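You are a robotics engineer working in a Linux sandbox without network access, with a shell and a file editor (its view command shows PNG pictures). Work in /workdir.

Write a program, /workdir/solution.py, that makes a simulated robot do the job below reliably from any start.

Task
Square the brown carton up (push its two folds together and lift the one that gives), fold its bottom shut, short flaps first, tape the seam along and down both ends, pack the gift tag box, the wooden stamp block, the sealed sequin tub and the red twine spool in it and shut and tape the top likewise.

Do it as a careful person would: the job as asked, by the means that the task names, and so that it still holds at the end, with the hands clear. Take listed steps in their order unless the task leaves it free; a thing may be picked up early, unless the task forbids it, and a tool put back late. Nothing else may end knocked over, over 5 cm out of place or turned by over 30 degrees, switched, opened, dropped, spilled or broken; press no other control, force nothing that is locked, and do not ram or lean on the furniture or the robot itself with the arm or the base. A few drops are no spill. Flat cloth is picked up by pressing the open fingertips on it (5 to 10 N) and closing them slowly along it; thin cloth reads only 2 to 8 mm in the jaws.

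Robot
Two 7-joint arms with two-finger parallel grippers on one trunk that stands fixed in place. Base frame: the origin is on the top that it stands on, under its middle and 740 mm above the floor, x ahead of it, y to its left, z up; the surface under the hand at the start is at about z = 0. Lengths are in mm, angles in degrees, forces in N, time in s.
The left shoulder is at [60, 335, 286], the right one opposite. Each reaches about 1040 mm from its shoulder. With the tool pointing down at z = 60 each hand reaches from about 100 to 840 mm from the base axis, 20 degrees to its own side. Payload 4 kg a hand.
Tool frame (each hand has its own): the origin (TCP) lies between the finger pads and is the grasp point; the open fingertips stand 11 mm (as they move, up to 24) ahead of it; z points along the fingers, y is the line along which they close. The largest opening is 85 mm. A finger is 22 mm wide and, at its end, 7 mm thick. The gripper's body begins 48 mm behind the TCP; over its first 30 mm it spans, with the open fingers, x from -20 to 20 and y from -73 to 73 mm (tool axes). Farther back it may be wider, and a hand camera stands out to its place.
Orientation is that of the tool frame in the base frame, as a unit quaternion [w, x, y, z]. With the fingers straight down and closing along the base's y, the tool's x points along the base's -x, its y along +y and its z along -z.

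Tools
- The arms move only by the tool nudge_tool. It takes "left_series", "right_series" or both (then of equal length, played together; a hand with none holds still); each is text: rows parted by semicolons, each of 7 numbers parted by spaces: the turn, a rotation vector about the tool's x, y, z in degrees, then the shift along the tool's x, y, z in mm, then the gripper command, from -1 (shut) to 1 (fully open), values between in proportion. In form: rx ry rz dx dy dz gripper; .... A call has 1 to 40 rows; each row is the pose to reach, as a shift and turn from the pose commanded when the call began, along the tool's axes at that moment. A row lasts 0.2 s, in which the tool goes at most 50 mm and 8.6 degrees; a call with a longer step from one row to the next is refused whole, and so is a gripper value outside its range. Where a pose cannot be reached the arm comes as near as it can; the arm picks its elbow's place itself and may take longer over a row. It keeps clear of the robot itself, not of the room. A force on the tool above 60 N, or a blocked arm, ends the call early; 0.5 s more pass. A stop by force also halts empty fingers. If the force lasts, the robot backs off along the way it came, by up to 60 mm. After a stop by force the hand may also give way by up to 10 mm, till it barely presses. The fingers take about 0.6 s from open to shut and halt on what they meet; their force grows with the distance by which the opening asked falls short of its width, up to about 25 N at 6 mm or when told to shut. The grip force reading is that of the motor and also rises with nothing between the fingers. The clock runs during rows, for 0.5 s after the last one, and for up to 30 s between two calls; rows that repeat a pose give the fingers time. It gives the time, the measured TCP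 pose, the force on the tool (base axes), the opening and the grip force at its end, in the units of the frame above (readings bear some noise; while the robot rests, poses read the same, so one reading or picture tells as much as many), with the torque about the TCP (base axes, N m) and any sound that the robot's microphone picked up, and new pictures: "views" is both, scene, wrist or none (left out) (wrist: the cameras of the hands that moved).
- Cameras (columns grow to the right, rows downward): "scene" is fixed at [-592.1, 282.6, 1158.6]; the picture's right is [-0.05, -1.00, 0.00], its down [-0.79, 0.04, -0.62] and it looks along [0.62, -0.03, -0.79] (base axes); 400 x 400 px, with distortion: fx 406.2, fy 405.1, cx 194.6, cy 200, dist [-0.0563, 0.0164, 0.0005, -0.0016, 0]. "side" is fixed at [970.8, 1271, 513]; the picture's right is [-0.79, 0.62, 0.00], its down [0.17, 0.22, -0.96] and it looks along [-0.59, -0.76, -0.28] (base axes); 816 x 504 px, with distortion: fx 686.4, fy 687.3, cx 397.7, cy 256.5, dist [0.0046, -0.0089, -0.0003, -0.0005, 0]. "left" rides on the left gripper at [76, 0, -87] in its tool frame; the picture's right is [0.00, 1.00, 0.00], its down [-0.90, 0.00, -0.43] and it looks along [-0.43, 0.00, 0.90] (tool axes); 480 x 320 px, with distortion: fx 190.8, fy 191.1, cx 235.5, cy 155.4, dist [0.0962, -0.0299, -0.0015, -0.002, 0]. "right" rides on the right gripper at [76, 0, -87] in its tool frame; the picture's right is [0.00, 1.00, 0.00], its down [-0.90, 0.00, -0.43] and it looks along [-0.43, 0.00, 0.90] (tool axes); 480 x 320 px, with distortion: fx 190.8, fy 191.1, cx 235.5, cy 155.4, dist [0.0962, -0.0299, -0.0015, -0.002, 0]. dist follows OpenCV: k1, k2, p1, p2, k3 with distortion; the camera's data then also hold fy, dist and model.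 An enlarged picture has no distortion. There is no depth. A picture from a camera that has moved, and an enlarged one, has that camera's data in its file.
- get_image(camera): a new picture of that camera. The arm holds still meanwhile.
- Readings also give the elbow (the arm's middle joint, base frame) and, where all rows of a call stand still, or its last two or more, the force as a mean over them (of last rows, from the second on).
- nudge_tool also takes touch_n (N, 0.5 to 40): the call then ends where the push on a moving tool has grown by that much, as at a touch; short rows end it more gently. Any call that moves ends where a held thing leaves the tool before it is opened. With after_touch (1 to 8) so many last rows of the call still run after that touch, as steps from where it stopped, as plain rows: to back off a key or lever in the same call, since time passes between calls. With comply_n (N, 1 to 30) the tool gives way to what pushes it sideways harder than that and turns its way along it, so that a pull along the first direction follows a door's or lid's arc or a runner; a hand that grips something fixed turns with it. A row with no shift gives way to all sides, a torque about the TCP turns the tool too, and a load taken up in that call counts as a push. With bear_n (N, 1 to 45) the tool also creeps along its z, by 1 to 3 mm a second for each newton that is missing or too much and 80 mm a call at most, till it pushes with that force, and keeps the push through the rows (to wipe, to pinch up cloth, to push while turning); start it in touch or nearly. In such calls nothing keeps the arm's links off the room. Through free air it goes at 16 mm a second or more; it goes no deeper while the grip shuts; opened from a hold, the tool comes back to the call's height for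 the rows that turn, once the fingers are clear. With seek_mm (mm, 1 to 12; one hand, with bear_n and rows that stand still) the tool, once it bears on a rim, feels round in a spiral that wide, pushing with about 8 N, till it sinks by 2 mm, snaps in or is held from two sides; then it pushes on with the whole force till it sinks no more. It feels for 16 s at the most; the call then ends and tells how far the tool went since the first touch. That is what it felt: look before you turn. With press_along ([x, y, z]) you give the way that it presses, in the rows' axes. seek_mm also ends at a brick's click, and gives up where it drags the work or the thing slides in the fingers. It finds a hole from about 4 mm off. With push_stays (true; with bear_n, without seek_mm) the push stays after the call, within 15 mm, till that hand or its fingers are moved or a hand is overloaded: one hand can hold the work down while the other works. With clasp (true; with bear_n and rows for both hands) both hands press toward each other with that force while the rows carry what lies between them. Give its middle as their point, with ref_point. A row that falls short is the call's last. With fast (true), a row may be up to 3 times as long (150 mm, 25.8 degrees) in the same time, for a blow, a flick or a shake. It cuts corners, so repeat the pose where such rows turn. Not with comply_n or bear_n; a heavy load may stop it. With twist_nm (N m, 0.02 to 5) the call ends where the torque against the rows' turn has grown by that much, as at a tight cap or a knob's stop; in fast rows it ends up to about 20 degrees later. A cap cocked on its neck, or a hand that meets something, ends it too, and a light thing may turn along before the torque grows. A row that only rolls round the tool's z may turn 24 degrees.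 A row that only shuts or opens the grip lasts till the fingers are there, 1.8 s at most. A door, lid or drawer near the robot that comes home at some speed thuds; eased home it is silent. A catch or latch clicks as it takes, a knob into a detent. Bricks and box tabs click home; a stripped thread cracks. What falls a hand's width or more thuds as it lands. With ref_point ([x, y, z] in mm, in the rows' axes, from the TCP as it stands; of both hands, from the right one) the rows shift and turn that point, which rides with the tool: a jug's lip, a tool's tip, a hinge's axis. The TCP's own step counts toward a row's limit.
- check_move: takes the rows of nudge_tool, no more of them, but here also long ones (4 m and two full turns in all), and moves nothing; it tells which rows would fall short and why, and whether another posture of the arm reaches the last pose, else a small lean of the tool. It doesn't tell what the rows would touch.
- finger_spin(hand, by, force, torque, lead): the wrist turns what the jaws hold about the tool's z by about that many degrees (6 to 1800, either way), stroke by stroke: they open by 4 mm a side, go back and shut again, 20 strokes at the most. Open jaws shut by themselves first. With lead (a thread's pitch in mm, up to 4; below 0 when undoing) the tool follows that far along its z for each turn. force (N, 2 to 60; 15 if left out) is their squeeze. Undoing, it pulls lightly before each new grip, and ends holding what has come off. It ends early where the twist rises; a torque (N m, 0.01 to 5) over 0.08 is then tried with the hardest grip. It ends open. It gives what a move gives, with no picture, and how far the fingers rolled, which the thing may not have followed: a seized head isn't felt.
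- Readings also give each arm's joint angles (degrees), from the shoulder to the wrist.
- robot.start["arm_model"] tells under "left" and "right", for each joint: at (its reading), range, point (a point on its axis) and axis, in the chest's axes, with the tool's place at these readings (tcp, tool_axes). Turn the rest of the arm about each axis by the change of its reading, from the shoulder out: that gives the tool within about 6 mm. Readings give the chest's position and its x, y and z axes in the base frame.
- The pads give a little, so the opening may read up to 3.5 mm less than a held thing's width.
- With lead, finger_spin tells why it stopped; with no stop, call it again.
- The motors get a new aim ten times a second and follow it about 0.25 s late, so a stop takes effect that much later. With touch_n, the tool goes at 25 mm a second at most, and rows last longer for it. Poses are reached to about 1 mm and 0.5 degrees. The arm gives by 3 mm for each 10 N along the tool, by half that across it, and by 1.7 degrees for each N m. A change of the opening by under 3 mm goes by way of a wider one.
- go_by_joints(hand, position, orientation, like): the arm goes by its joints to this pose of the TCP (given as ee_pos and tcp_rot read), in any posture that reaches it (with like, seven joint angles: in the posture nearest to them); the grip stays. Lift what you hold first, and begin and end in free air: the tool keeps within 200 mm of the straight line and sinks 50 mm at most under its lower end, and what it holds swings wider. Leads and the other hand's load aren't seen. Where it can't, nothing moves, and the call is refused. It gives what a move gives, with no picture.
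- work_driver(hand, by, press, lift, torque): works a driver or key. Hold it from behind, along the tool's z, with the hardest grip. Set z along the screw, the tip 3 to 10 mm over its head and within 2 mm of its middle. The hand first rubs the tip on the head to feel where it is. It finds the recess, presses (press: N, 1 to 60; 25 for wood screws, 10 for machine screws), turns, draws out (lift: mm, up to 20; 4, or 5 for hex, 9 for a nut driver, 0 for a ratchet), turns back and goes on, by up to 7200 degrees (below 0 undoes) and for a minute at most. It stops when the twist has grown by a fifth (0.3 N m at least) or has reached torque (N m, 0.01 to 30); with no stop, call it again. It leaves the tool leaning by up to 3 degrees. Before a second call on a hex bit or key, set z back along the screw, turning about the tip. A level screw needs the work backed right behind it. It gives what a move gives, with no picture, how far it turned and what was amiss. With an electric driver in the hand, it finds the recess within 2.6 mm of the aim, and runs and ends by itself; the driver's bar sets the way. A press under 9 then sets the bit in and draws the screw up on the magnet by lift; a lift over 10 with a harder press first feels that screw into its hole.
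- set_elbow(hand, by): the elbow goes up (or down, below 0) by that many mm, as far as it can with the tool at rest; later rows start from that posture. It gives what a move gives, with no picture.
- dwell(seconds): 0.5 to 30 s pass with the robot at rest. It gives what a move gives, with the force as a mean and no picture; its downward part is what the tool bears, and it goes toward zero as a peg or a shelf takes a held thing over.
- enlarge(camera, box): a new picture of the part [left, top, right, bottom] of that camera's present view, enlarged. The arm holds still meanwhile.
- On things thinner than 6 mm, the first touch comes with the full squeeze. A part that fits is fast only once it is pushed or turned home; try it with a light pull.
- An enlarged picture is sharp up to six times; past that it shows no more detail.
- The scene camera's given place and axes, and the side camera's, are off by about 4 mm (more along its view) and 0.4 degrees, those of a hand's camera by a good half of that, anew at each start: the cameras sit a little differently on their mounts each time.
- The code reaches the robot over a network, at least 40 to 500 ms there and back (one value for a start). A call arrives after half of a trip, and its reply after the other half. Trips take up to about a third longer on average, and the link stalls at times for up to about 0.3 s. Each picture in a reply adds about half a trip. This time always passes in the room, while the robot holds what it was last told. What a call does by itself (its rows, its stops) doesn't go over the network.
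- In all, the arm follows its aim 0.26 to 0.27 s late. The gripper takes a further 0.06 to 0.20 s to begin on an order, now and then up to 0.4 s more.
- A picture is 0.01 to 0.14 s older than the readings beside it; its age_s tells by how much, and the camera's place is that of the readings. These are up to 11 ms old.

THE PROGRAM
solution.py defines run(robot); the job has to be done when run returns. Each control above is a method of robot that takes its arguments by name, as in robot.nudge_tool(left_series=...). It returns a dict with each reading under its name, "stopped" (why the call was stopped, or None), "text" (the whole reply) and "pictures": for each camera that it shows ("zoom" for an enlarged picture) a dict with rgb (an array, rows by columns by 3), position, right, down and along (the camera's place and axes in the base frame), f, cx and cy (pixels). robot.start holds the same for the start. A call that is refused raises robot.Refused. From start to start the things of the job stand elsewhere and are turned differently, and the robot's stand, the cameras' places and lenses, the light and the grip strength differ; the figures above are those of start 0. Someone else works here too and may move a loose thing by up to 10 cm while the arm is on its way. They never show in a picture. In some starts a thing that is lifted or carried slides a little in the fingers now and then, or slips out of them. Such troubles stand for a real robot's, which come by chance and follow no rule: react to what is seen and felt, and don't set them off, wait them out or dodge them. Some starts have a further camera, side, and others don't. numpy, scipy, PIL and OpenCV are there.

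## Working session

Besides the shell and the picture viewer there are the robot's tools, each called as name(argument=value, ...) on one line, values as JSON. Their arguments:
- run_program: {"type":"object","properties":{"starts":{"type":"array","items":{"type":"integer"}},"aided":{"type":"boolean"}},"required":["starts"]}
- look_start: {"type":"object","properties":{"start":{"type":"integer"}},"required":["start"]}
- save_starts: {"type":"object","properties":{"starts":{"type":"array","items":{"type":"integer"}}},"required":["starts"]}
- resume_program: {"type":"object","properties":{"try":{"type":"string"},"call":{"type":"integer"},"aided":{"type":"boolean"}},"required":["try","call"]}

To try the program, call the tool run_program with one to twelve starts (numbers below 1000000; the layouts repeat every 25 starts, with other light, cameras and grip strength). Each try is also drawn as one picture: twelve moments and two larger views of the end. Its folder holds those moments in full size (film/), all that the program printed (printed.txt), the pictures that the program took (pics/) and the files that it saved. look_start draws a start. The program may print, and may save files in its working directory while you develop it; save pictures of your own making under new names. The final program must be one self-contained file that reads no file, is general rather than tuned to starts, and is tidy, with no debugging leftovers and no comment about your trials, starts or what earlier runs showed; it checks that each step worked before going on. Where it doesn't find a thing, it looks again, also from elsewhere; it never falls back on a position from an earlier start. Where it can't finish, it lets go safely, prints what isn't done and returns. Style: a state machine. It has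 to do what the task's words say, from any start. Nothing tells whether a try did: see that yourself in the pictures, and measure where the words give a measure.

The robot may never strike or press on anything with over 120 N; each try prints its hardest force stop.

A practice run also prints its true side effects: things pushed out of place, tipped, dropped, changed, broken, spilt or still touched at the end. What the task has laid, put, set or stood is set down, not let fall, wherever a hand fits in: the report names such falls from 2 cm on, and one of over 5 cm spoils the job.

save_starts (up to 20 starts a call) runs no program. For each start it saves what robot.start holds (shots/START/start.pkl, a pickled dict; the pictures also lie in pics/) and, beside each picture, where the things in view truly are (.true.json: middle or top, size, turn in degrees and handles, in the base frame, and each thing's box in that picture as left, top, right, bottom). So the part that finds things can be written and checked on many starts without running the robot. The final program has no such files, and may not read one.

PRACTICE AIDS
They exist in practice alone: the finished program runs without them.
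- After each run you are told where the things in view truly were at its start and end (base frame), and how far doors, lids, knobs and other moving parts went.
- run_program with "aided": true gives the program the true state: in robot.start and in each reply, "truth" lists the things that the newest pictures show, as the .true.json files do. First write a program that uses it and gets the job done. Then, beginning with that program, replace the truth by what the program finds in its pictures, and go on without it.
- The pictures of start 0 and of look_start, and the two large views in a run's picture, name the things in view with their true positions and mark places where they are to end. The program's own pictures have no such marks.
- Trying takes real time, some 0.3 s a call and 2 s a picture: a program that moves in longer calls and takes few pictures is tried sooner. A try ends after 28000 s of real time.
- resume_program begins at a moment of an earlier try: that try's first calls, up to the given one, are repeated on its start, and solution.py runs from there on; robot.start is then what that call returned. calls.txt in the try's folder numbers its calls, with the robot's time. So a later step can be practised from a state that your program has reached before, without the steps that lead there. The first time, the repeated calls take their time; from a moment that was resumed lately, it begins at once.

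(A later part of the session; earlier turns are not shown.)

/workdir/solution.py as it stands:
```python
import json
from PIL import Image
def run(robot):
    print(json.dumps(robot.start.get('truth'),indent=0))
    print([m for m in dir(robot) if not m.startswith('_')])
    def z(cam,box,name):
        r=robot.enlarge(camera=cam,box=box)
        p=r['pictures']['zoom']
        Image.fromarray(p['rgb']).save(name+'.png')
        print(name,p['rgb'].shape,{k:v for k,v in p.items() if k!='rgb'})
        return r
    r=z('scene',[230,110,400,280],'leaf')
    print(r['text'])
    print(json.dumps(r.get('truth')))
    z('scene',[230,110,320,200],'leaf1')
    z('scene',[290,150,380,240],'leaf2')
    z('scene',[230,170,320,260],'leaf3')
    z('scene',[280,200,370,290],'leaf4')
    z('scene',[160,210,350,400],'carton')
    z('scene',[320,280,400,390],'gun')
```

run_program(starts=[6], aided=true)

```text
start 6: the program ran to its end; ended at 2 s after 7 calls; force stops 0; side effects: none; picture: runs/004_start6/film.png
truly, at the start (base frame, mm): brown carton middle [165.0, -130.0, 2.0], turned -100.0 degrees; gift tag box middle [340.0, 172.0, 20.0], turned -140.0 degrees; brown carton inside top [121.0, -122.0, 79.0], turned -100.0 degrees; wooden stamp block middle [274.0, 335.0, 16.0], turned -147.0 degrees; sealed sequin tub middle [203.0, 275.0, 29.0], turned -143.0 degrees; red twine spool middle [281.0, 234.0, 34.0], turned 37.0 degrees; carton leaflet middle [461.0, -212.0, 133.0], turned -97.0 degrees; order tray middle [286.0, 244.0, 5.0], turned -143.0 degrees; brown carton left top flap middle [255.0, -111.0, 8.0], turned to 0.0 degrees (shut 90.0, open 0.0); brown carton front top flap middle [252.0, -146.0, 2.0], turned to 0.0 degrees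 (shut 90.0, open 0.0); brown carton back top flap middle [226.0, -293.0, 11.0], turned to 0.0 degrees (shut 90.0, open 0.0); brown carton left wall middle [171.0, -96.0, 8.0], turned to 2.0 degrees (shut 90.0, open 0.0); brown carton right top flap middle [215.0, -327.0, 4.0], turned to -0.0 degrees (shut 90.0, open 0.0)
truly, at the end (base frame, mm): brown carton middle [165.0, -130.0, 2.0], turned -100.0 degrees; gift tag box middle [340.0, 172.0, 20.0], turned -140.0 degrees; brown carton inside top [121.0, -122.0, 79.0], turned -100.0 degrees; wooden stamp block middle [274.0, 335.0, 16.0], turned -147.0 degrees; sealed sequin tub middle [203.0, 275.0, 29.0], turned -143.0 degrees; red twine spool middle [281.0, 234.0, 34.0], turned 37.0 degrees; carton leaflet middle [461.0, -212.0, 133.0], turned -97.0 degrees; order tray middle [286.0, 244.0, 5.0], turned -143.0 degrees; brown carton left top flap middle [255.0, -111.0, 8.0], turned to 0.0 degrees (shut 90.0, open 0.0); brown carton front top flap middle [252.0, -146.0, 2.0], turned to 0.0 degrees (shut 90.0, open 0.0); brown carton back top flap middle [226.0, -293.0, 11.0], turned to 0.0 degrees (shut 90.0, open 0.0); brown carton left wall middle [171.0, -96.0, 8.0], turned to 2.0 degrees (shut 90.0, open 0.0); brown carton right top flap middle [215.0, -327.0, 4.0], turned to -0.0 degrees (shut 90.0, open 0.0)
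truly, parts that move: brown carton left top flap turns from 90 (shut) to 0 (open) degrees: 0 at the start, 0 to 0 on the way, 0 at the end; brown carton front top flap turns from 90 (shut) to 0 (open) degrees: 0 at the start, 0 to 0 on the way, 0 at the end; brown carton back top flap turns from 90 (shut) to 0 (open) degrees: 0 at the start, 0 to 0 on the way, 0 at the end; brown carton left wall turns from 90 (shut) to 0 (open) degrees: 2 at the start, 2 to 2 on the way, 2 at the end; brown carton right top flap turns from 90 (shut) to 0 (open) degrees: -0 at the start, -0 to -0 on the way, -0 at the end
es": "turns", "axis": [0.18, 0.98, -0.03], "pivot": [217.0, -104.0, 8.0], "now": 0.0, "shut_open": [90.0, 0.0]}, {"name": "brown carton front top flap", "centre": [252.0, -146.0, 2.0], "handles": [[282.0, -151.0, 2.0]], "moves": "turns", "axis": [-0.18, -0.98, 0.0], "pivot": [215.0, -139.0, 2.0], "now": 0.0, "shut_open": [90.0, 0.0]}, {"name": "brown carton back top flap", "centre": [226.0, -293.0, 11.0], "handles": [[255.0, -299.0, 11.0]], "moves": "turns", "axis": [0.18, 0.98, 0.0], "pivot": [188.0, -287.0, 11.0], "now": 0.0, "shut_open": [90.0, 0.0]}, {"name": "brown carton left wall", "centre": [171.0, -96.0, 8.0], "moves": "turns", "axis": [-0.98, 0.18, 0.0], "pivot": [158.0, -169.0, 9.0], "now": 2.0, "shut_open": [90.0, 0.0]}, {"name": "brown carton right top flap", "centre": [215.0, -327.0, 4.0], "handles": [[245.0, -333.0, 4.0]], "moves": "turns", "axis": [-0.18, -0.98, 0.03], "pivot": [178.0, -320.0, 4.0], "now": -0.0, "shut_open": [90.0, 0.0]}]
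leaf1 (400, 400, 3) {'position': array([-554.4, -579.9, 1030.6]), 'right': array([ 0.6276, -0.7786,  0.    ]), 'down': array([-0.5398, -0.4351, -0.7207]), 'along': array([ 0.5611,  0.4523, -0.6933]), 'f': 2116.1, 'cx': -155.8, 'cy': 399.9, 'age_s': 0.019}
leaf2 (400, 400, 3) {'position': array([-554.4, -579.9, 1030.6]), 'right': array([ 0.6276, -0.7786,  0.    ]), 'down': array([-0.5398, -0.4351, -0.7207]), 'along': array([ 0.5611,  0.4523, -0.6933]), 'f': 2096.5, 'cx': -417.1, 'cy': 222.1, 'age_s': 0.017}
leaf3 (400, 400, 3) {'position': array([-554.4, -579.9, 1030.6]), 'right': array([ 0.6276, -0.7786,  0.    ]), 'down': array([-0.5398, -0.4351, -0.7207]), 'along': array([ 0.5611,  0.4523, -0.6933]), 'f': 2120.1, 'cx': -156.1, 'cy': 133.3, 'age_s': 0.048}
leaf4 (400, 400, 3) {'position': array([-554.4, -579.9, 1030.6]), 'right': array([ 0.6276, -0.7786,  0.    ]), 'down': array([-0.5398, -0.4351, -0.7207]), 'along': array([ 0.5611,  0.4523, -0.6933]), 'f': 2098.5, 'cx': -373.8, 'cy': 1.2, 'age_s': 0.022}
carton (400, 400, 3) {'position': array([-554.4, -579.9, 1030.6]), 'right': array([ 0.6276, -0.7786,  0.    ]), 'down': array([-0.5398, -0.4351, -0.7207]), 'along': array([ 0.5611,  0.4523, -0.6933]), 'f': 993.5, 'cx': 72.6, 'cy': -20.8, 'age_s': 0.043}
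gun (400, 400, 3) {'position': array([-554.4, -579.9, 1030.6]), 'right': array([ 0.6276, -0.7786,  0.    ]), 'down': array([-0.5398, -0.4351, -0.7207]), 'along': array([ 0.5611,  0.4523, -0.6933]), 'f': 1696.4, 'cx': -342.6, 'cy': -284.5, 'age_s': 0.018}
```

```bash
cd /workdir; ls -R runs/004_start6; cat runs/004_start6/calls.txt; tr -d '\n' < runs/004_start6/printed.txt | head -c 6000; cat > dev/mont.py <<'E'
import sys
from PIL import Image, ImageDraw
def mont(files,out,cols=3,scale=1.0,label=True):
    ims=[Image.open(f).convert('RGB') for f in files]
    if scale!=1: ims=[i.resize((int(i.width*scale),int(i.height*scale)),Image.LANCZOS) for i in ims]
    w=max(i.width for i in ims);h=max(i.height for i in ims)
    rows=(len(ims)+cols-1)//cols
    W=Image.new('RGB',(w*min(cols,len(ims)),h*rows))
    for k,i in enumerate(ims):
        W.paste(i,((k%cols)*w,(k//cols)*h))
        if label: ImageDraw.Draw(W).text(((k%cols)*w+3,(k//cols)*h+3),files[k].split('/')[-1],fill=(255,255,0))
    W.save(out)
if __name__=='__main__':
    mont(sys.argv[3:],'/workdir/dev/m.png',int(sys.argv[1]),float(sys.argv[2]))
E
D=runs/004_start6; python3 dev/mont.py 3 1.3 $D/leaf1.png $D/leaf2.png $D/leaf.png $D/leaf3.png $D/leaf4.png $D/carton.png
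```

```text
runs/004_start6:
calls.txt
carton.png
film
film.png
gun.png
leaf.png
leaf1.png
leaf2.png
leaf3.png
leaf4.png
pics
printed.txt
solution.py

runs/004_start6/film:
00_0s.png
01_0s.png
02_0s.png
03_0s.png
04_0s.png
05_0s.png
06_2s.png
07_2s.png
08_2s.png
09_2s.png
10_2s.png
11_2s.png

runs/004_start6/pics:
000_left.json
000_left.png
000_right.json
000_right.png
000_scene.json
000_scene.png
000_side.json
000_side.png
001_zoom.json
001_zoom.png
002_zoom.json
002_zoom.png
003_zoom.json
003_zoom.png
004_zoom.json
004_zoom.png
005_zoom.json
005_zoom.png
006_zoom.json
006_zoom.png
007_zoom.json
007_zoom.png
1 0.1 s enlarge
2 0.5 s enlarge
3 0.8 s enlarge
4 1.1 s enlarge
5 1.4 s enlarge
6 1.8 s enlarge
7 2.1 s enlarge
[{"name": "brown carton","centre": [165.0,-130.0,2.0],"size": [220.0,101.0,4.0],"yaw": -100.0,"tilt": 0,"foot_top_z": [0.0,4.0]},{"name": "gift tag box","centre": [340.0,172.0,20.0],"size": [110.0,54.0,32.0],"yaw": -140.0,"tilt": 0,"foot_top_z": [4.0,36.0]},{"name": "brown carton inside","top": [121.0,-122.0,79.0],"size": [208.0,138.0],"yaw": -100.0},{"name": "wooden stamp block","centre": [274.0,335.0,16.0],"size": [52.0,52.0,24.0],"yaw": -147.0,"tilt": 0,"foot_top_z": [4.0,28.0]},{"name": "sealed sequin tub","centre": [203.0,275.0,29.0],"size": [44.0,44.0,50.0],"yaw": -143.0,"tilt": 0,"foot_top_z": [4.0,54.0]},{"name": "red twine spool","centre": [281.0,234.0,34.0],"size": [45.0,45.0,60.0],"yaw": 37.0,"tilt": 0,"foot_top_z": [4.0,64.0]},{"name": "carton leaflet","centre": [461.0,-212.0,133.0],"size": [420.0,193.0,265.0],"yaw": -97.0,"tilt": 0,"foot_top_z": [0.0,265.0]},{"name": "order tray","centre": [286.0,244.0,5.0],"size": [200.0,280.0,10.0],"yaw": -143.0,"tilt": 0,"foot_top_z": [0.0,10.0]},{"name": "brown carton left top flap","centre": [255.0,-111.0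,8.0],"handles": [[284.0,-116.0,8.0]],"moves": "turns","axis": [0.18,0.98,-0.03],"pivot": [217.0,-104.0,8.0],"now": 0.0,"shut_open": [90.0,0.0]},{"name": "brown carton front top flap","centre": [252.0,-146.0,2.0],"handles": [[282.0,-151.0,2.0]],"moves": "turns","axis": [-0.18,-0.98,0.0],"pivot": [215.0,-139.0,2.0],"now": 0.0,"shut_open": [90.0,0.0]},{"name": "brown carton back top flap","centre": [226.0,-293.0,11.0],"handles": [[255.0,-299.0,11.0]],"moves": "turns","axis": [0.18,0.98,0.0],"pivot": [188.0,-287.0,11.0],"now": 0.0,"shut_open": [90.0,0.0]},{"name": "brown carton left wall","centre": [171.0,-96.0,8.0],"moves": "turns","axis": [-0.98,0.18,0.0],"pivot": [158.0,-169.0,9.0],"now": 2.0,"shut_open": [90.0,0.0]},{"name": "brown carton right top flap","centre": [215.0,-327.0,4.0],"handles": [[245.0,-333.0,4.0]],"moves": "turns","axis": [-0.18,-0.98,0.03],"pivot": [178.0,-320.0,4.0],"now": -0.0,"shut_open": [90.0,0.0]}]['Refused', 'start']leaf (400, 400, 3) {'position': array([-554.4, -579.9, 1030.6]), 'right': array([ 0.6276, -0.7786,  0.    ]), 'down': array([-0.5398, -0.4351, -0.7207]), 'along': array([ 0.5611,  0.4523, -0.6933]), 'f': 1112.6, 'cx': -82.0, 'cy': 211.9, 'age_s': 0.021}2.31 times; it has an f, cx and cy of its own[{"name": "brown carton", "centre": [165.0, -130.0, 2.0], "size": [220.0, 101.0, 4.0], "yaw": -100.0, "tilt": 0, "foot_top_z": [0.0, 4.0]}, {"name": "gift tag box", "centre": [340.0, 172.0, 20.0], "size": [110.0, 54.0, 32.0], "yaw": -140.0, "tilt": 0, "foot_top_z": [4.0, 36.0]}, {"name": "brown carton inside", "top": [121.0, -122.0, 79.0], "size": [208.0, 138.0], "yaw": -100.0}, {"name": "wooden stamp block", "centre": [274.0, 335.0, 16.0], "size": [52.0, 52.0, 24.0], "yaw": -147.0, "tilt": 0, "foot_top_z": [4.0, 28.0]}, {"name": "sealed sequin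 tub", "centre": [203.0, 275.0, 29.0], "size": [44.0, 44.0, 50.0], "yaw": -143.0, "tilt": 0, "foot_top_z": [4.0, 54.0]}, {"name": "red twine spool", "centre": [281.0, 234.0, 34.0], "size": [45.0, 45.0, 60.0], "yaw": 37.0, "tilt": 0, "foot_top_z": [4.0, 64.0]}, {"name": "carton leaflet", "centre": [461.0, -212.0, 133.0], "size": [420.0, 193.0, 265.0], "yaw": -97.0, "tilt": 0, "foot_top_z": [0.0, 265.0]}, {"name": "order tray", "centre": [286.0, 244.0, 5.0], "size": [200.0, 280.0, 10.0], "yaw": -143.0, "tilt": 0, "foot_top_z": [0.0, 10.0]}, {"name": "brown carton left top flap", "centre": [255.0, -111.0, 8.0], "handles": [[284.0, -116.0, 8.0]], "moves": "turns", "axis": [0.18, 0.98, -0.03], "pivot": [217.0, -104.0, 8.0], "now": 0.0, "shut_open": [90.0, 0.0]}, {"name": "brown carton front top flap", "centre": [252.0, -146.0, 2.0], "handles": [[282.0, -151.0, 2.0]], "moves": "turns", "axis": [-0.18, -0.98, 0.0], "pivot": [215.0, -139.0, 2.0], "now": 0.0, "shut_open": [90.0, 0.0]}, {"name": "brown carton back top flap", "centre": [226.0, -293.0, 11.0], "handles": [[255.0, -299.0, 11.0]], "moves": "turns", "axis": [0.18, 0.98, 0.0], "pivot": [188.0, -287.0, 11.0], "now": 0.0, "shut_open": [90.0, 0.0]}, {"name": "brown carton left wall", "centre": [171.0, -96.0, 8.0], "moves": "turns", "axis": [-0.98, 0.18, 0.0], "pivot": [158.0, -169.0, 9.0], "now": 2.0, "shut_open": [90.0, 0.0]}, {"name": "brown carton right top flap", "centre": [215.0, -327.0, 4.0], "handles": [[245.0, -333.0, 4.0]], "moves": "turns", "axis": [-0.18, -0.98, 0.03], "pivot": [178.0, -320.0, 4.0], "now": -0.0, "shut_open": [90.0, 0.0]}]leaf1 (400, 400, 3) {'position': array([-554.4, -579.9, 1030.6]), 'right': array([ 0.6276, -0.7786,  0.    ]), 'down': array([-0.5398, -0.4351, -0.7207]), 'along': array([ 0.5611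,  0.4523, -0.6933]), 'f': 2116.1, 'cx': -155.8, 'cy': 399.9, 'age_s': 0.019}leaf2 (400, 400, 3) {'position': array([-554.4, -579.9, 1030.6]), 'right': array([ 0.6276, -0.7786,  0.    ]), 'down': array([-0.5398, -0.4351, -0.7207]), 'along': array([ 0.5611,  0.4523, -0.6933]), 'f': 2096.5, 'cx': -417.1, 'cy': 222.1, 'age_s': 0.017}leaf3 (400, 400, 3) {'position': array([-554.4, -579.9, 1030.6]), 'right': array([ 0.6276, -0.7786,  0.    ]), 'down': array([-0.5398, -0.4351, -0.7207]), 'along': array([ 0.5611,  0.4523, -0.6933]), 'f': 2120.1, 'cx': -156.1, 'cy': 133.3, 'age_s': 0.048}leaf4 (400, 400, 3) {'position': array([-554.4, -579.9, 1030.6]), 'right': array([ 0.6276, -0.7786,  0.    ]), 'down': array([-0.5398, -0.4351, -0.7207]), 'along': array([ 0.5611,  0.4523, -0.6933]), 'f': 2098.5, 'cx': -373.8, 'cy': 1.2, 'age_s': 0.022}carton (400, 400, 3) {'position': array([-554.4, -579.9, 1030.6]), 'right': array([ 0.6276, -0.7786,  0.    ]), 'down': array([-0.5398, -0.4351, -0.7207]), 'along': array([ 0.5611,  0.4523, -0.6933]), 'f': 993.5, 'cx': 72.6, 'cy': -20.8, 'age_s': 0.043}gun (400, 400, 3) {'position': array([-554.4, -579.9, 1030.6]), 'right': array([ 0.6276, -0.7786,  0.    ]), 'down': array([-0.5398, -0.4351, -0.7207]), 'along': array([ 0.5611,  0.4523, -0.6933]), 'f': 1696.4, 'cx': -342.6, 'cy':
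```

View /workdir/dev/m.png

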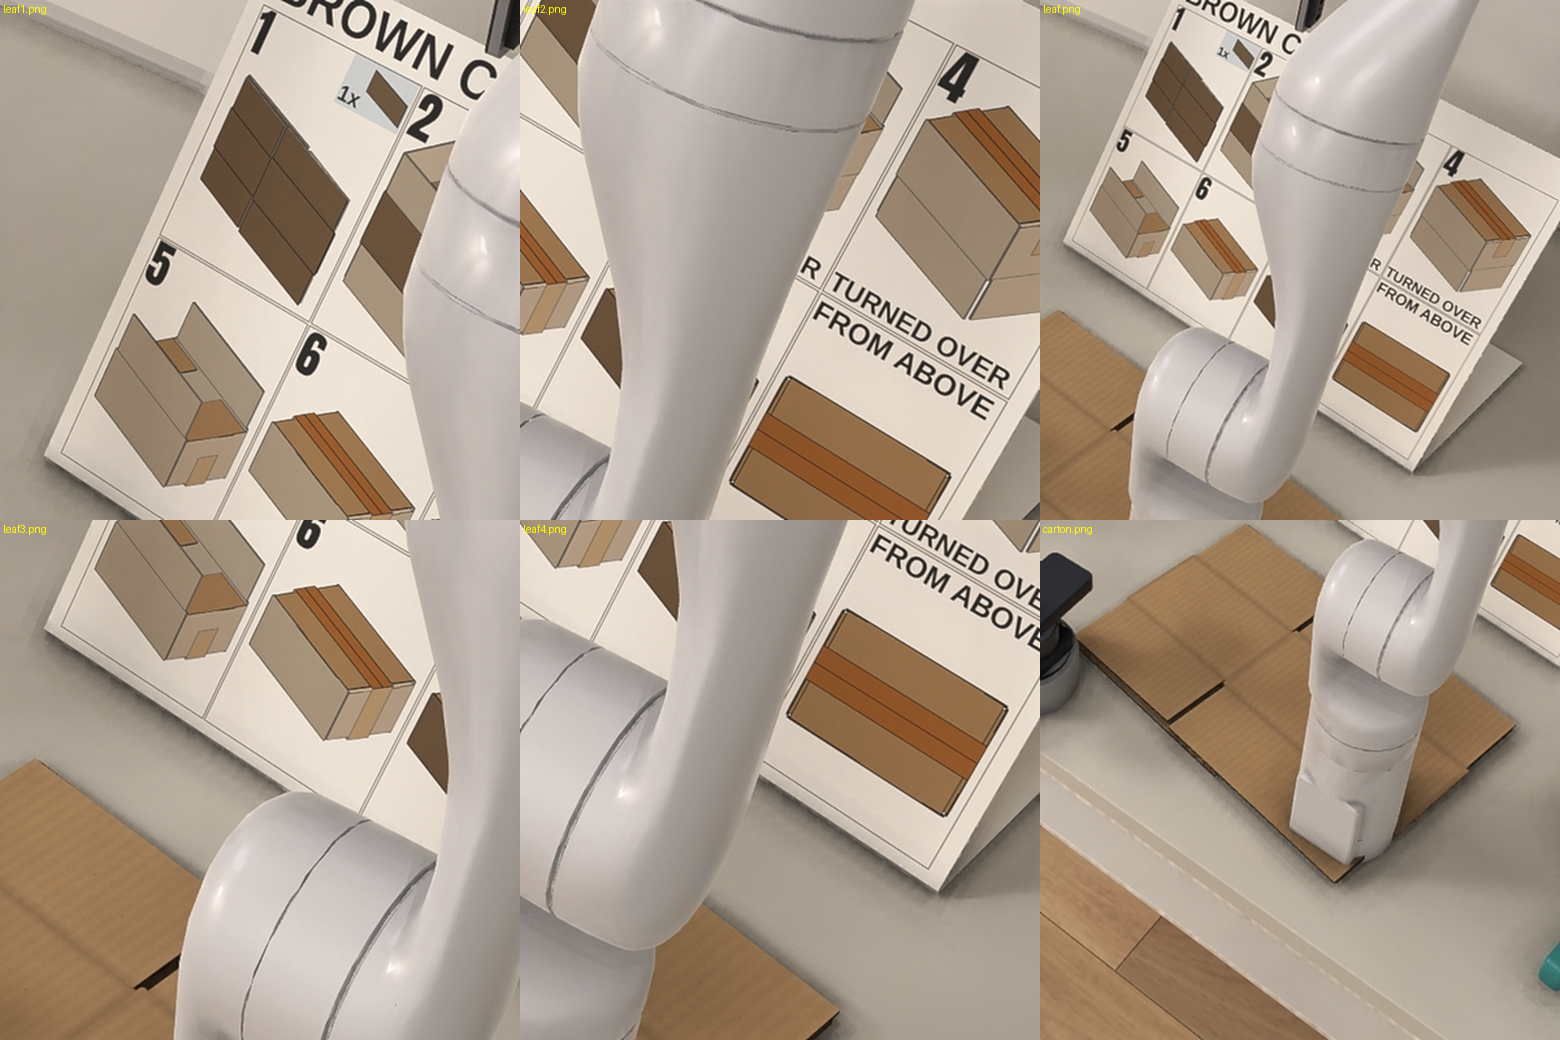

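```bash
cd /workdir; cat > dev/lib.py <<'E'
import json, math
import numpy as np
import cv2
from scipy.spatial.transform import Rotation as Rot
from PIL import Image
np.set_printoptions(precision=1, suppress=True, linewidth=160)

UP = np.array([0., 0., 1.])
def V(*a): return np.array(a, float)
def unit(v):
    v = np.asarray(v, float); return v / np.linalg.norm(v)
def rot(axis, deg): return Rot.from_rotvec(unit(axis) * math.radians(deg)).as_matrix()
def rotvec(R): return np.degrees(Rot.from_matrix(R).as_rotvec())
def quat_to_R(q): return Rot.from_quat([q[1], q[2], q[3], q[0]]).as_matrix()
def R_to_quat(R):
    x, y, z, w = Rot.from_matrix(R).as_quat(); return [float(w), float(x), float(y), float(z)]
def frame(z, x=None, y=None):
    z = unit(z)
    if x is not None:
        x = unit(np.asarray(x, float) - z * np.dot(x, z)); y = np.cross(z, x)
    else:
        y = unit(np.asarray(y, float) - z * np.dot(y, z)); x = np.cross(y, z)
    return np.column_stack([x, y, z])
def heading(deg): return V(math.cos(math.radians(deg)), math.sin(math.radians(deg)), 0)
def down(deg): return frame(-UP, x=heading(deg))

class Hand:
    def __init__(s, name, r):
        s.name = name; s.read(r); s.p, s.R = s.mp.copy(), s.mR.copy(); s.g = float(np.clip(s.width / 42.5 - 1, -1, 1))
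    def read(s, r):
        n = s.name
        if n + '_ee_pos' not in r: return
        s.mp = V(*r[n + '_ee_pos']); s.mR = quat_to_R(r[n + '_tcp_rot'])
        s.F = V(*r[n + '_contact_force']); s.T = V(*r[n + '_ft_torque'])
        s.width = r[n + '_width']; s.gf = r[n + '_finger_force']; s.q = V(*r[n + '_joint angles']); s.elbow = V(*r[n + '_elbow'])
    def sync(s): s.p, s.R = s.mp.copy(), s.mR.copy()

def line(p0, R0, g0, p1, R1, g1, mm=45, deg=8, n=None):
    rv = rotvec(R0.T @ R1)
    if n is None: n = max(1, math.ceil(max(np.linalg.norm(p1 - p0) / mm, np.linalg.norm(rv) / deg)))
    return [(p0 + (p1 - p0) * k / n, R0 @ Rot.from_rotvec(np.radians(rv) * k / n).as_matrix(), g1) for k in range(1, n + 1)]

class Bot:
    def __init__(s, robot):
        s.robot = robot; s.last = robot.start
        s.L = Hand('left', robot.start); s.R = Hand('right', robot.start); s.n = 0; s.verbose = True
        s.truth = {}; s.note(robot.start)
    def note(s, r):
        s.last = r; s.L.read(r); s.R.read(r)
        for t in r.get('truth') or []: s.truth[t['name']] = t
        return r
    def call(s, name, **k):
        s.n += 1
        return s.note(getattr(s.robot, name)(**k))
    def series(s, h, rows):
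        return ';'.join(' '.join('%.3f' % v for v in [*rotvec(h.R.T @ R), *(h.R.T @ (p - h.p)), g]) for p, R, g in rows)
    def play(s, paths, **opt):
        n = max(len(r) for r in paths.values())
        paths = {h: r + [r[-1]] * (n - len(r)) for h, r in paths.items()}
        for a in range(0, n, 40):
            k = {h.name + '_series': s.series(h, r[a:a + 40]) for h, r in paths.items()}
            r = s.call('nudge_tool', **k, **opt)
            for h, rows in paths.items():
                h.p, h.R, h.g = rows[a:a + 40][-1]
                err = np.linalg.norm(h.mp - h.p); ea = np.linalg.norm(rotvec(h.R.T @ h.mR))
                if s.verbose: print('#%d t%.0f' % (s.n, r['t']), h.name[0], h.mp, 'err %.1f/%.1f' % (err, ea), 'F', h.F, 'w %.1f' % h.width, 'q', np.round(h.q).astype(int), r['stopped'] or '', s.extra(r))
                if r['stopped'] or opt.get('bear_n') or opt.get('comply_n') or err > 4 + 0.35 * np.linalg.norm(h.F): h.sync()
            if r['stopped']: break
        return r
    def extra(s, r):
        return ' | '.join(l for l in r['text'].split('\n') if not l.startswith(('t:', 'left_', 'right_', 'chest', 'pictures')))
    def path(s, h, *wps, mm=45, deg=8):
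        p, R, g = h.p, h.R, h.g; rows = []
        for w in wps:
            p1 = p if w[0] is None else np.asarray(w[0], float); R1 = R if len(w) < 2 or w[1] is None else w[1]; g1 = g if len(w) < 3 or w[2] is None else w[2]
            rows += line(p, R, g, p1, R1, g1, mm, deg); p, R, g = p1, R1, g1
        return rows
    def go(s, h, p=None, R=None, g=None, mm=45, deg=8, **opt):
        return s.play({h: s.path(h, (p, R, g), mm=mm, deg=deg)}, **opt)
    def go2(s, l, r, mm=45, deg=8, **opt):
        n = max(len(s.path(s.L, l, mm=mm, deg=deg)), len(s.path(s.R, r, mm=mm, deg=deg)))
        P = {}
        for h, w in ((s.L, l), (s.R, r)):
            e = s.path(h, w)[-1]; P[h] = line(h.p, h.R, h.g, *e, n=n)
        return s.play(P, **opt)
    def jump(s, h, p, R, like=None):
        k = {} if like is None else {'like': [float(a) for a in like]}
        r = s.call('go_by_joints', hand=h.name, position=[float(a) for a in p], orientation=R_to_quat(R), **k)
        print('#%d t%.0f jump' % (s.n, r['t']), h.name[0], h.mp, 'q', np.round(h.q).astype(int), r['stopped'] or '', s.extra(r))
        h.sync(); return r
    def pic(s, cam, name=None, box=None):
        r = s.call('get_image', camera=cam) if box is None else s.call('enlarge', camera=cam, box=[int(b) for b in box])
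        p = r['pictures']['zoom' if box is not None else cam]
        if name:
            import pickle
            Image.fromarray(p['rgb']).save(name + '.png'); pickle.dump(p, open(name + '.pkl', 'wb'))
        return p
    def zoom_at(s, cam, P, size, name=None):
        c = s.robot.start['pictures'].get(cam) if cam in ('scene', 'side') else None
        if c is None: c = s.pic(cam)
        u = project(c, P); d = np.dot(P - c['position'], c['along']); r = size / 2 * c['f'] / d
        H, W = c['rgb'].shape[:2]; a = W / H
        return s.pic(cam, name, [max(0, u[0] - r * a), max(0, u[1] - r), min(W, u[0] + r * a), min(H, u[1] + r)])

def project(c, P):
    d = np.asarray(P, float) - c['position']
    z = d @ c['along']; x = d @ c['right'] / z; y = d @ c['down'] / z
    if c.get('dist') is not None:
        k1, k2, p1, p2, k3 = c['dist']; r2 = x * x + y * y; f = 1 + k1 * r2 + k2 * r2 ** 2 + k3 * r2 ** 3
        x, y = x * f + 2 * p1 * x * y + p2 * (r2 + 2 * x * x), y * f + p1 * (r2 + 2 * y * y) + 2 * p2 * x * y
    return np.stack([c['cx'] + c['f'] * x, c['cy'] + c.get('fy', c['f']) * y], -1)
def ray(c, uv):
    uv = np.asarray(uv, float); K = np.array([[c['f'], 0, c['cx']], [0, c.get('fy', c['f']), c['cy']], [0, 0, 1]])
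    n = cv2.undistortPoints(uv.reshape(-1, 1, 2), K, c.get('dist')).reshape(uv.shape)
    return n[..., :1] * c['right'] + n[..., 1:] * c['down'] + c['along']
def on_level(c, uv, z):
    d = ray(c, uv); return c['position'] + d * ((z - c['position'][2]) / d[..., 2:])
def cam_pose(target, dist, az, tilt=0):
    """tool pose whose camera looks at target; az: heading of the picture's up"""
    al = unit(-UP * math.cos(math.radians(tilt)) + heading(az) * math.sin(math.radians(tilt)))
    C = frame(al, x=heading(az))           # x = picture's up
    R = C @ rot([0, 1, 0], 25.5)
    return np.asarray(target, float) - al * dist - R @ V(76, 0, -87), R
E
cat > dev/mk.sh <<'E'
#!/bin/bash
cd /workdir; cat dev/lib.py "$@" > solution.py; python3 -m py_compile solution.py
E
chmod +x dev/mk.sh
cat > dev/e1.py <<'E'
def run(robot):
    b = Bot(robot)
    p,R = cam_pose(V(80,130,0), 420, 180)
    print(p,R)
    b.go(b.L, V(400,400,380))
    b.go(b.L, p, R)
    b.pic('left','c1')
    b.pic('left','c2',[60,0,420,240])
    b.go(b.R, V(300,-300,400))
    p,R = cam_pose(V(-100,-150,0), 450, 180)
    r=robot.check_move(right_series=b.series(b.R,b.path(b.R,(V(200,-150,400),None),(p,R))))
    print(r['text'])
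    b.play({b.R:b.path(b.R,(V(200,-150,400),None),(p,R))})
    b.pic('right','g1')
    b.pic('scene','s1'); b.pic('side','s2')
    print(b.truth.keys())
    print(b.last['text'])
E
dev/mk.sh dev/e1.py
```

```text
(no output)
```

run_program(starts=[3], aided=true)

```text
start 3: the program ran to its end; ended at 9 s after 10 calls; force stops 0; side effects: none; picture: runs/005_start3/film.png
truly, at the start (base frame, mm): brown carton middle [113.0, 198.0, 2.0], turned -135.0 degrees; gift tag box middle [264.0, 372.0, 20.0], turned 107.0 degrees; brown carton inside top [82.0, 230.0, 79.0], turned -135.0 degrees; wooden stamp block middle [440.0, 370.0, 16.0], turned 100.0 degrees; sealed sequin tub middle [412.0, 459.0, 29.0], turned 104.0 degrees; red twine spool middle [344.0, 402.0, 34.0], turned -76.0 degrees; carton leaflet middle [325.0, -14.0, 133.0], turned -135.0 degrees; order tray middle [351.0, 394.0, 5.0], turned 104.0 degrees
truly, at the end (base frame, mm): brown carton middle [113.0, 198.0, 2.0], turned -135.0 degrees; gift tag box middle [264.0, 372.0, 20.0], turned 107.0 degrees; brown carton inside top [82.0, 230.0, 79.0], turned -135.0 degrees; wooden stamp block middle [440.0, 370.0, 16.0], turned 100.0 degrees; sealed sequin tub middle [412.0, 459.0, 29.0], turned 104.0 degrees; red twine spool middle [344.0, 402.0, 34.0], turned -76.0 degrees; brown carton front top flap middle [176.0, 135.0, 2.0], turned to 0.0 degrees (shut 90.0, open 0.0); brown carton left top flap middle [198.0, 163.0, 8.0], turned to 0.0 degrees (shut 90.0, open 0.0); brown carton left wall middle [138.0, 223.0, 8.0], turned to 2.0 degrees (shut 90.0, open 0.0); brown carton back top flap middle [70.0, 29.0, 11.0], turned to 0.0 degrees (shut 90.0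, open 0.0); brown carton back wall middle [7.0, 92.0, 11.0], turned to 178.0 degrees (shut 90.0, open 0.0); carton leaflet middle [325.0, -14.0, 133.0], turned -135.0 degrees; brown carton left bottom flap middle [78.0, 283.0, 8.0], turned to 0.0 degrees (shut 90.0, open 0.0); brown carton front bottom flap middle [50.0, 261.0, 2.0], turned to 0.0 degrees (shut 90.0, open 0.0); brown carton back bottom flap middle [-56.0, 155.0, 11.0], turned to 0.0 degrees (shut 90.0, open 0.0); teal tape gun middle [-134.0, -77.0, 29.0], turned -45.0 degrees
truly, parts that move: brown carton front top flap turns from 90 (shut) to 0 (open) degrees: 0 at the start, 0 to 0 on the way, 0 at the end; brown carton left top flap turns from 90 (shut) to 0 (open) degrees: 0 at the start, 0 to 0 on the way, 0 at the end; brown carton left wall turns from 90 (shut) to 0 (open) degrees: 2 at the start, 2 to 2 on the way, 2 at the end; brown carton back top flap turns from 90 (shut) to 0 (open) degrees: 0 at the start, 0 to 0 on the way, 0 at the end; brown carton back wall turns from 90 (shut) to 0 (open) degrees: 178 at the start, 178 to 178 on the way, 178 at the end; brown carton left bottom flap turns from 90 (shut) to 0 (open) degrees: 0 at the start, 0 to 0 on the way, 0 at the end; brown carton front bottom flap turns from 90 (shut) to 0 (open) degrees: 0 at the start, 0 to 0 on the way, 0 at the end; brown carton back bottom flap turns from 90 (shut) to 0 (open) degrees: 0 at the start, 0 to 0 on the way, 0 at the end
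[111.1 130.  308.8] [[-0.9  0.  -0.4]
 [ 0.   1.   0. ]
 [ 0.4  0.  -0.9]]
#1 t1 l [402.1 399.8 379.6] err 2.1/0.3 F [1.1 0.5 0.4] w 85.1 q [   8    4   21   89   -1   87 -166]  left joints allow a turn about the tool's z of: [340.0, -10.0]
#2 t6 l [110.7 127.9 307.2] err 2.7/0.2 F [-0.3 -0.5 -0.4] w 85.1 q [ 119   42  122  116  -30  114 -168]  left joints allow a turn about the tool's z of: [360.0, 0.0]
#5 t8 r [ 296.5 -297.5  395.7] err 6.1/0.3 F [ 0.   0.  -0.4] w 85.1 q [ -90  -30  -51   98  -24  102 -142]  right joints allow a turn about the tool's z of: [60.0, -360.0] | the right wrist leant on something, up to 39 N | hardest press of base, trunk or arm so far: 39 N
right hand would fall short: row 8, 9, 10, 11 (row 8: joint 6, 7 at its end (1 is at the shoulder); short by 38.0 mm and 4.0 degrees; another posture of the arm reaches the last pose)
#6 t9 r [ 287.1 -285.6  395.6] err 385.1/24.4 F [-0.5  0.2  0.1] w 85.1 q [ -89  -32  -50   98  -24  104 -142] stopped in row 2 (right hand): the arm was blocked (hand on something outside); the commanded pose is now the measured one right joints allow a turn about the tool's z of: [60.0, -360.0] | the right wrist leant on something, up to 51 N | hardest press of base, trunk or arm so far: 43 N | stops so far: 1 | stopped in row 2 (right hand): the arm was blocked (hand on something outside); the commanded pose is now the measured one
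dict_keys(['brown carton', 'gift tag box', 'brown carton inside', 'wooden stamp block', 'sealed sequin tub', 'red twine spool', 'carton leaflet', 'order tray', 'brown carton front top flap', 'brown carton left top flap', 'brown carton left wall', 'brown carton back top flap', 'brown carton back wall', 'brown carton left bottom flap', 'brown carton front bottom flap', 'brown carton back bottom flap', 'teal tape gun'])
taken
```

```bash
cd /workdir; D=runs/005_start3; python3 dev/mont.py 2 1.5 $D/c1.png $D/c2.png $D/s1.png $D/g1.png; cp dev/m.png dev/m2.png
```

```text
(no output)
```

View /workdir/dev/m.png

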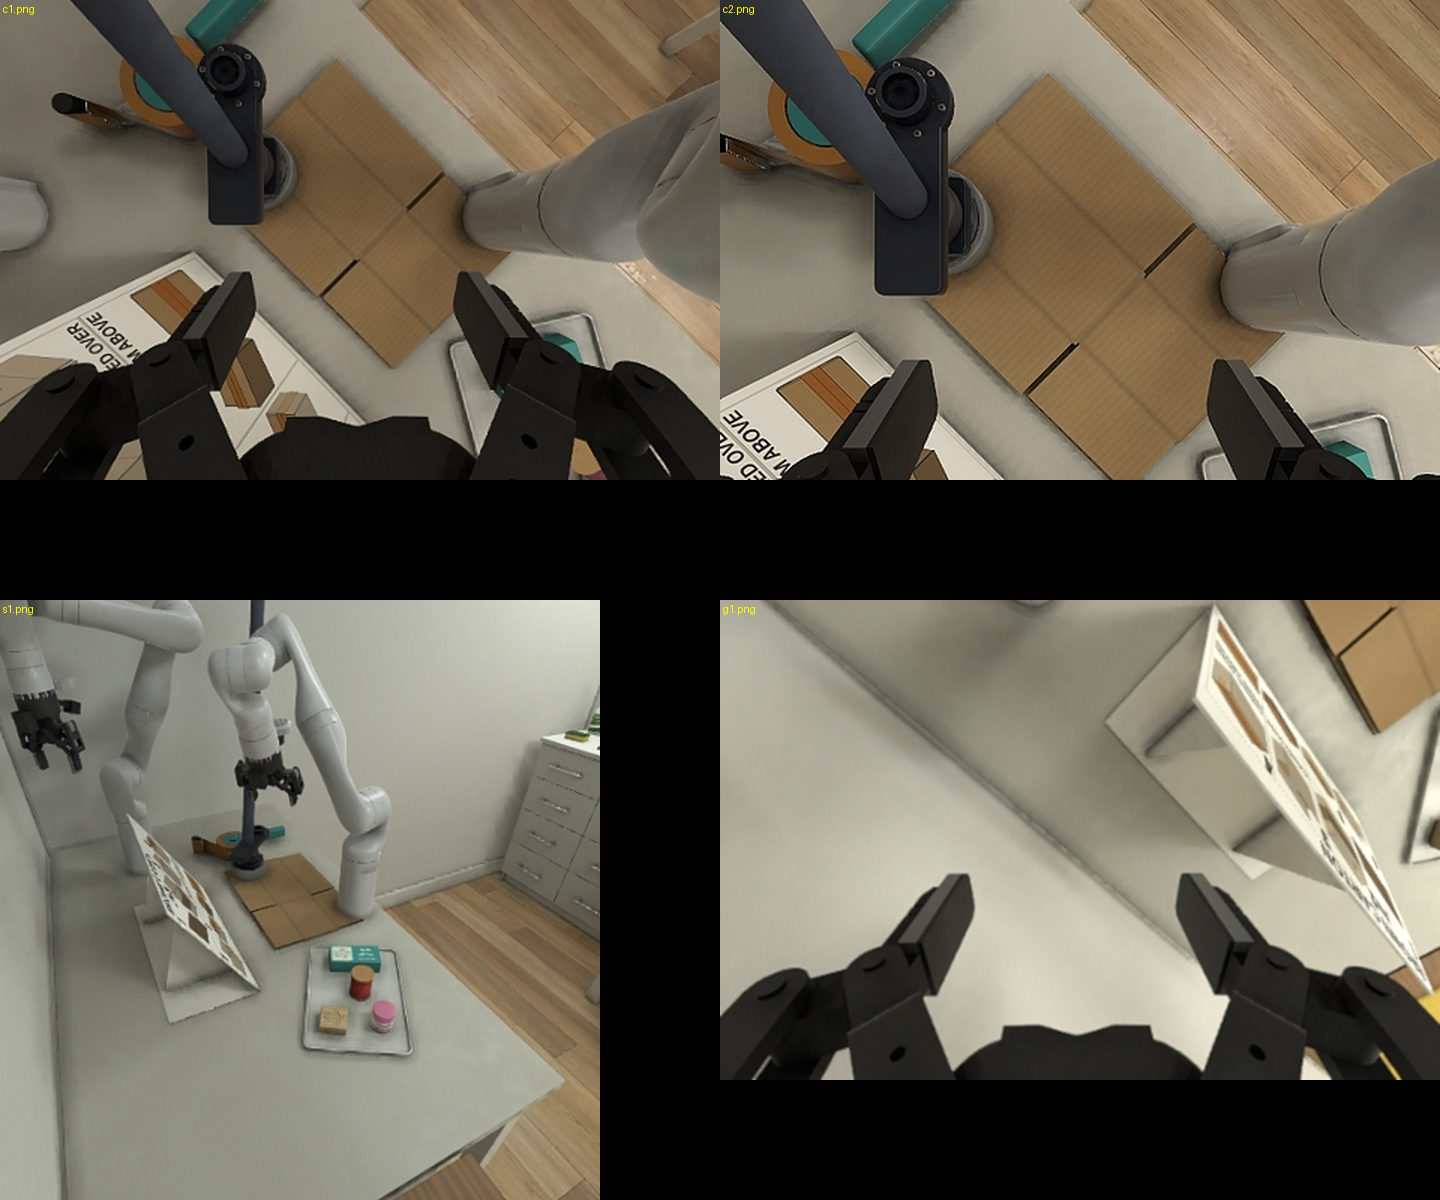

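View /workdir/runs/005_start3/film.png

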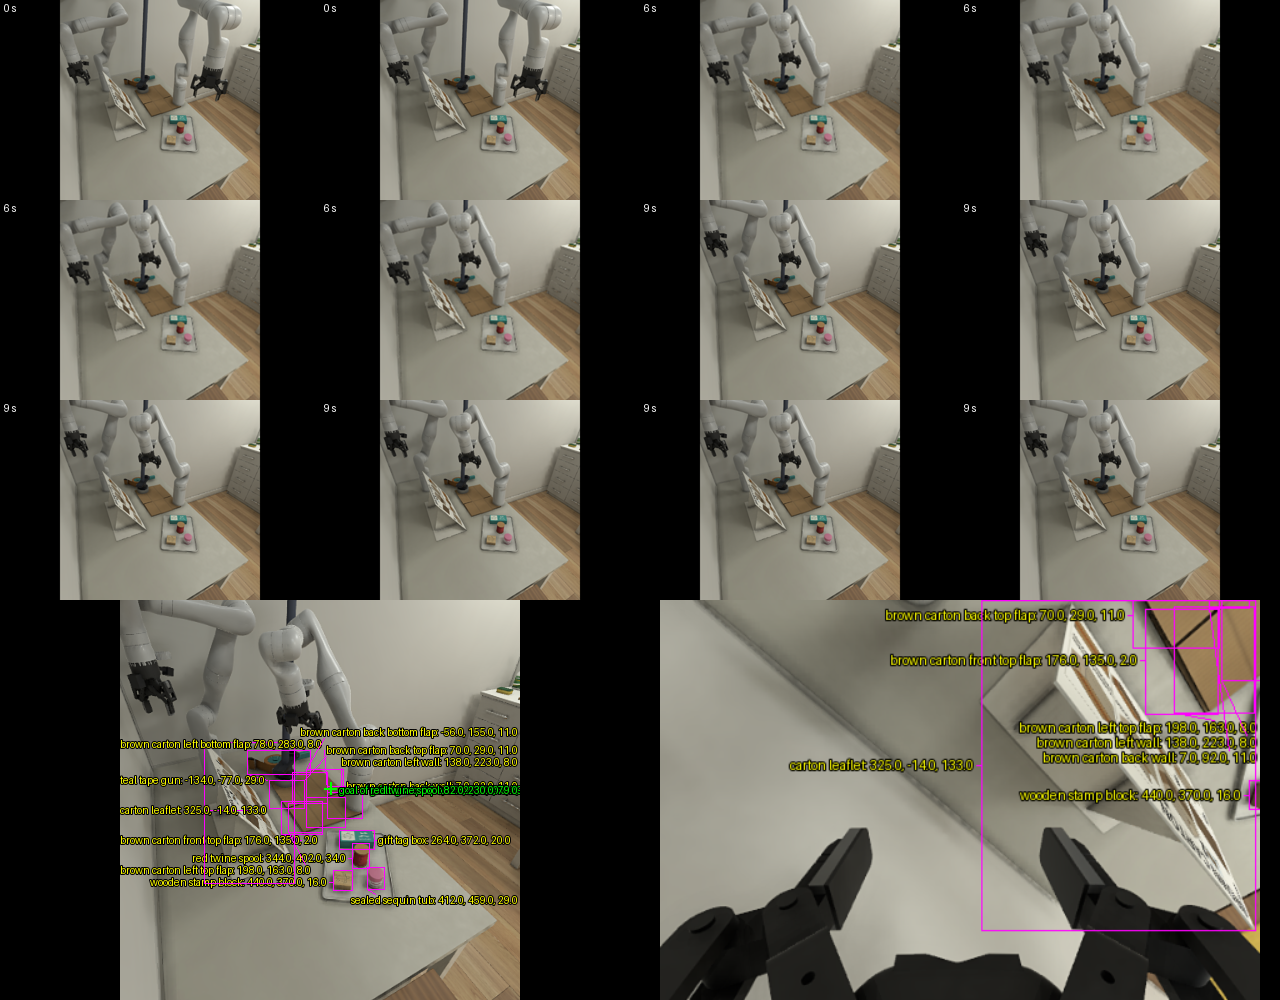

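```bash
cd /workdir; cat > dev/e1.py <<'E'
def run(robot):
    b = Bot(robot)
    b.go(b.L, V(400,400,380))
    p,R = cam_pose(V(350,-350,600), 800, -45, 100)
    print(p,R)
    b.jump(b.L,p,R)
    b.pic('left','w1')
    p,R = cam_pose(V(0,0,500), 750, -135, 90)
    b.jump(b.L,p,R)
    b.pic('left','w2')
    p,R = cam_pose(V(50,100,20), 450, -135, 65)
    b.jump(b.L,p,R)
    b.pic('left','w3')
    b.zoom_at('left',V(0,0,60),200,'w4')
    b.go(b.R, V(330,-250,320))
    b.go(b.R, V(200,-200,320))
    p,R = cam_pose(V(-134,-77,29), 300, 135, 10)
    print(p,R)
    b.jump(b.R,p,R)
    b.pic('right','g1')
    b.zoom_at('right',V(-134,-77,29),330,'g2')
    print(b.truth['teal tape gun'])
E
dev/mk.sh dev/e1.py
```

```text
(no output)
```

run_program(starts=[3], aided=true)

```text
start 3: the program crashed; ended at 15 s after 4 calls; force stops 0; side effects: none; picture: runs/006_start3/film.png
truly, at the start (base frame, mm): brown carton middle [113.0, 198.0, 2.0], turned -135.0 degrees; gift tag box middle [264.0, 372.0, 20.0], turned 107.0 degrees; brown carton inside top [82.0, 230.0, 79.0], turned -135.0 degrees; wooden stamp block middle [440.0, 370.0, 16.0], turned 100.0 degrees; sealed sequin tub middle [412.0, 459.0, 29.0], turned 104.0 degrees; red twine spool middle [344.0, 402.0, 34.0], turned -76.0 degrees; carton leaflet middle [325.0, -14.0, 133.0], turned -135.0 degrees; order tray middle [351.0, 394.0, 5.0], turned 104.0 degrees
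truly, at the end (base frame, mm): brown carton middle [113.0, 198.0, 2.0], turned -135.0 degrees; gift tag box middle [264.0, 372.0, 20.0], turned 107.0 degrees; brown carton inside top [82.0, 230.0, 79.0], turned -135.0 degrees; wooden stamp block middle [440.0, 370.0, 16.0], turned 100.0 degrees; sealed sequin tub middle [412.0, 459.0, 29.0], turned 104.0 degrees; red twine spool middle [344.0, 402.0, 34.0], turned -76.0 degrees; carton leaflet middle [325.0, -14.0, 133.0], turned -135.0 degrees
#1 t1 l [402.1 399.8 379.6] err 2.1/0.3 F [1.1 0.5 0.4] w 85.1 q [   8    4   21   89   -1   87 -166]  left joints allow a turn about the tool's z of: [340.0, -10.0]
[-133.4  133.4  511.1] [[-0.2  0.7  0.7]
 [ 0.2  0.7 -0.7]
 [-1.  -0.  -0.3]]
#2 t15 jump l [-133.2  133.5  511. ] q [ 50 -40 -88  92  34  93  88]  
Traceback (most recent call last):
  File "solution.py", line 132, in run
    b.jump(b.L,p,R)
    ~~~~~~^^^^^^^^^
  File "solution.py", line 88, in jump
    r = s.call('go_by_joints', hand=h.name, position=[float(a) for a in p], orientation=R_to_quat(R), **k)
  File "solution.py", line 54, in call
    return s.note(getattr(s.robot, name)(**k))
                  ~~~~~~~~~~~~~~~~~~~~~~^^^^^
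Refused: it found no way there; nothing moved
```

```bash
cd /workdir; python3 - <<'E'
import re
s=open('dev/lib.py').read()
s=s.replace("""        r = s.call('go_by_joints', hand=h.name, position=[float(a) for a in p], orientation=R_to_quat(R), **k)
""","""        try: r = s.call('go_by_joints', hand=h.name, position=[float(a) for a in p], orientation=R_to_quat(R), **k)
        except s.robot.Refused as e:
            print('jump refused', e); return None
""")
s=s.replace("if not l.startswith(('t:', 'left_', 'right_', 'chest', 'pictures')))","if not l.startswith(('t:', 'left_', 'right_', 'chest', 'pictures', 'left joints', 'right joints', 'stopped in', 'hardest', 'stops so')))")
open('dev/lib.py','w').write(s)
E
cat > dev/e1.py <<'E'
def run(robot):
    b = Bot(robot)
    b.go(b.L, V(400,400,380))
    b.go(b.L, V(400,400,380), down(-135))
    p,R = cam_pose(V(0,0,400), 700, -135, 80)
    b.go(b.L,p,R)
    b.pic('left','w2')
    p,R = cam_pose(V(50,100,20), 450, -135, 60)
    b.go(b.L,p,R)
    b.pic('left','w3')
    b.zoom_at('left',V(0,0,60),200,'w4')
    b.go(b.R, V(330,-250,320))
    b.go(b.R, V(200,-200,320))
    p,R = cam_pose(V(-134,-77,29), 300, 135, 10)
    print(p,R)
    b.jump(b.R,p,R)
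    b.pic('right','g1')
    b.zoom_at('right',V(-134,-77,29),330,'g2')
    print(b.truth['teal tape gun'])
E
dev/mk.sh dev/e1.py
```

```text
(no output)
```

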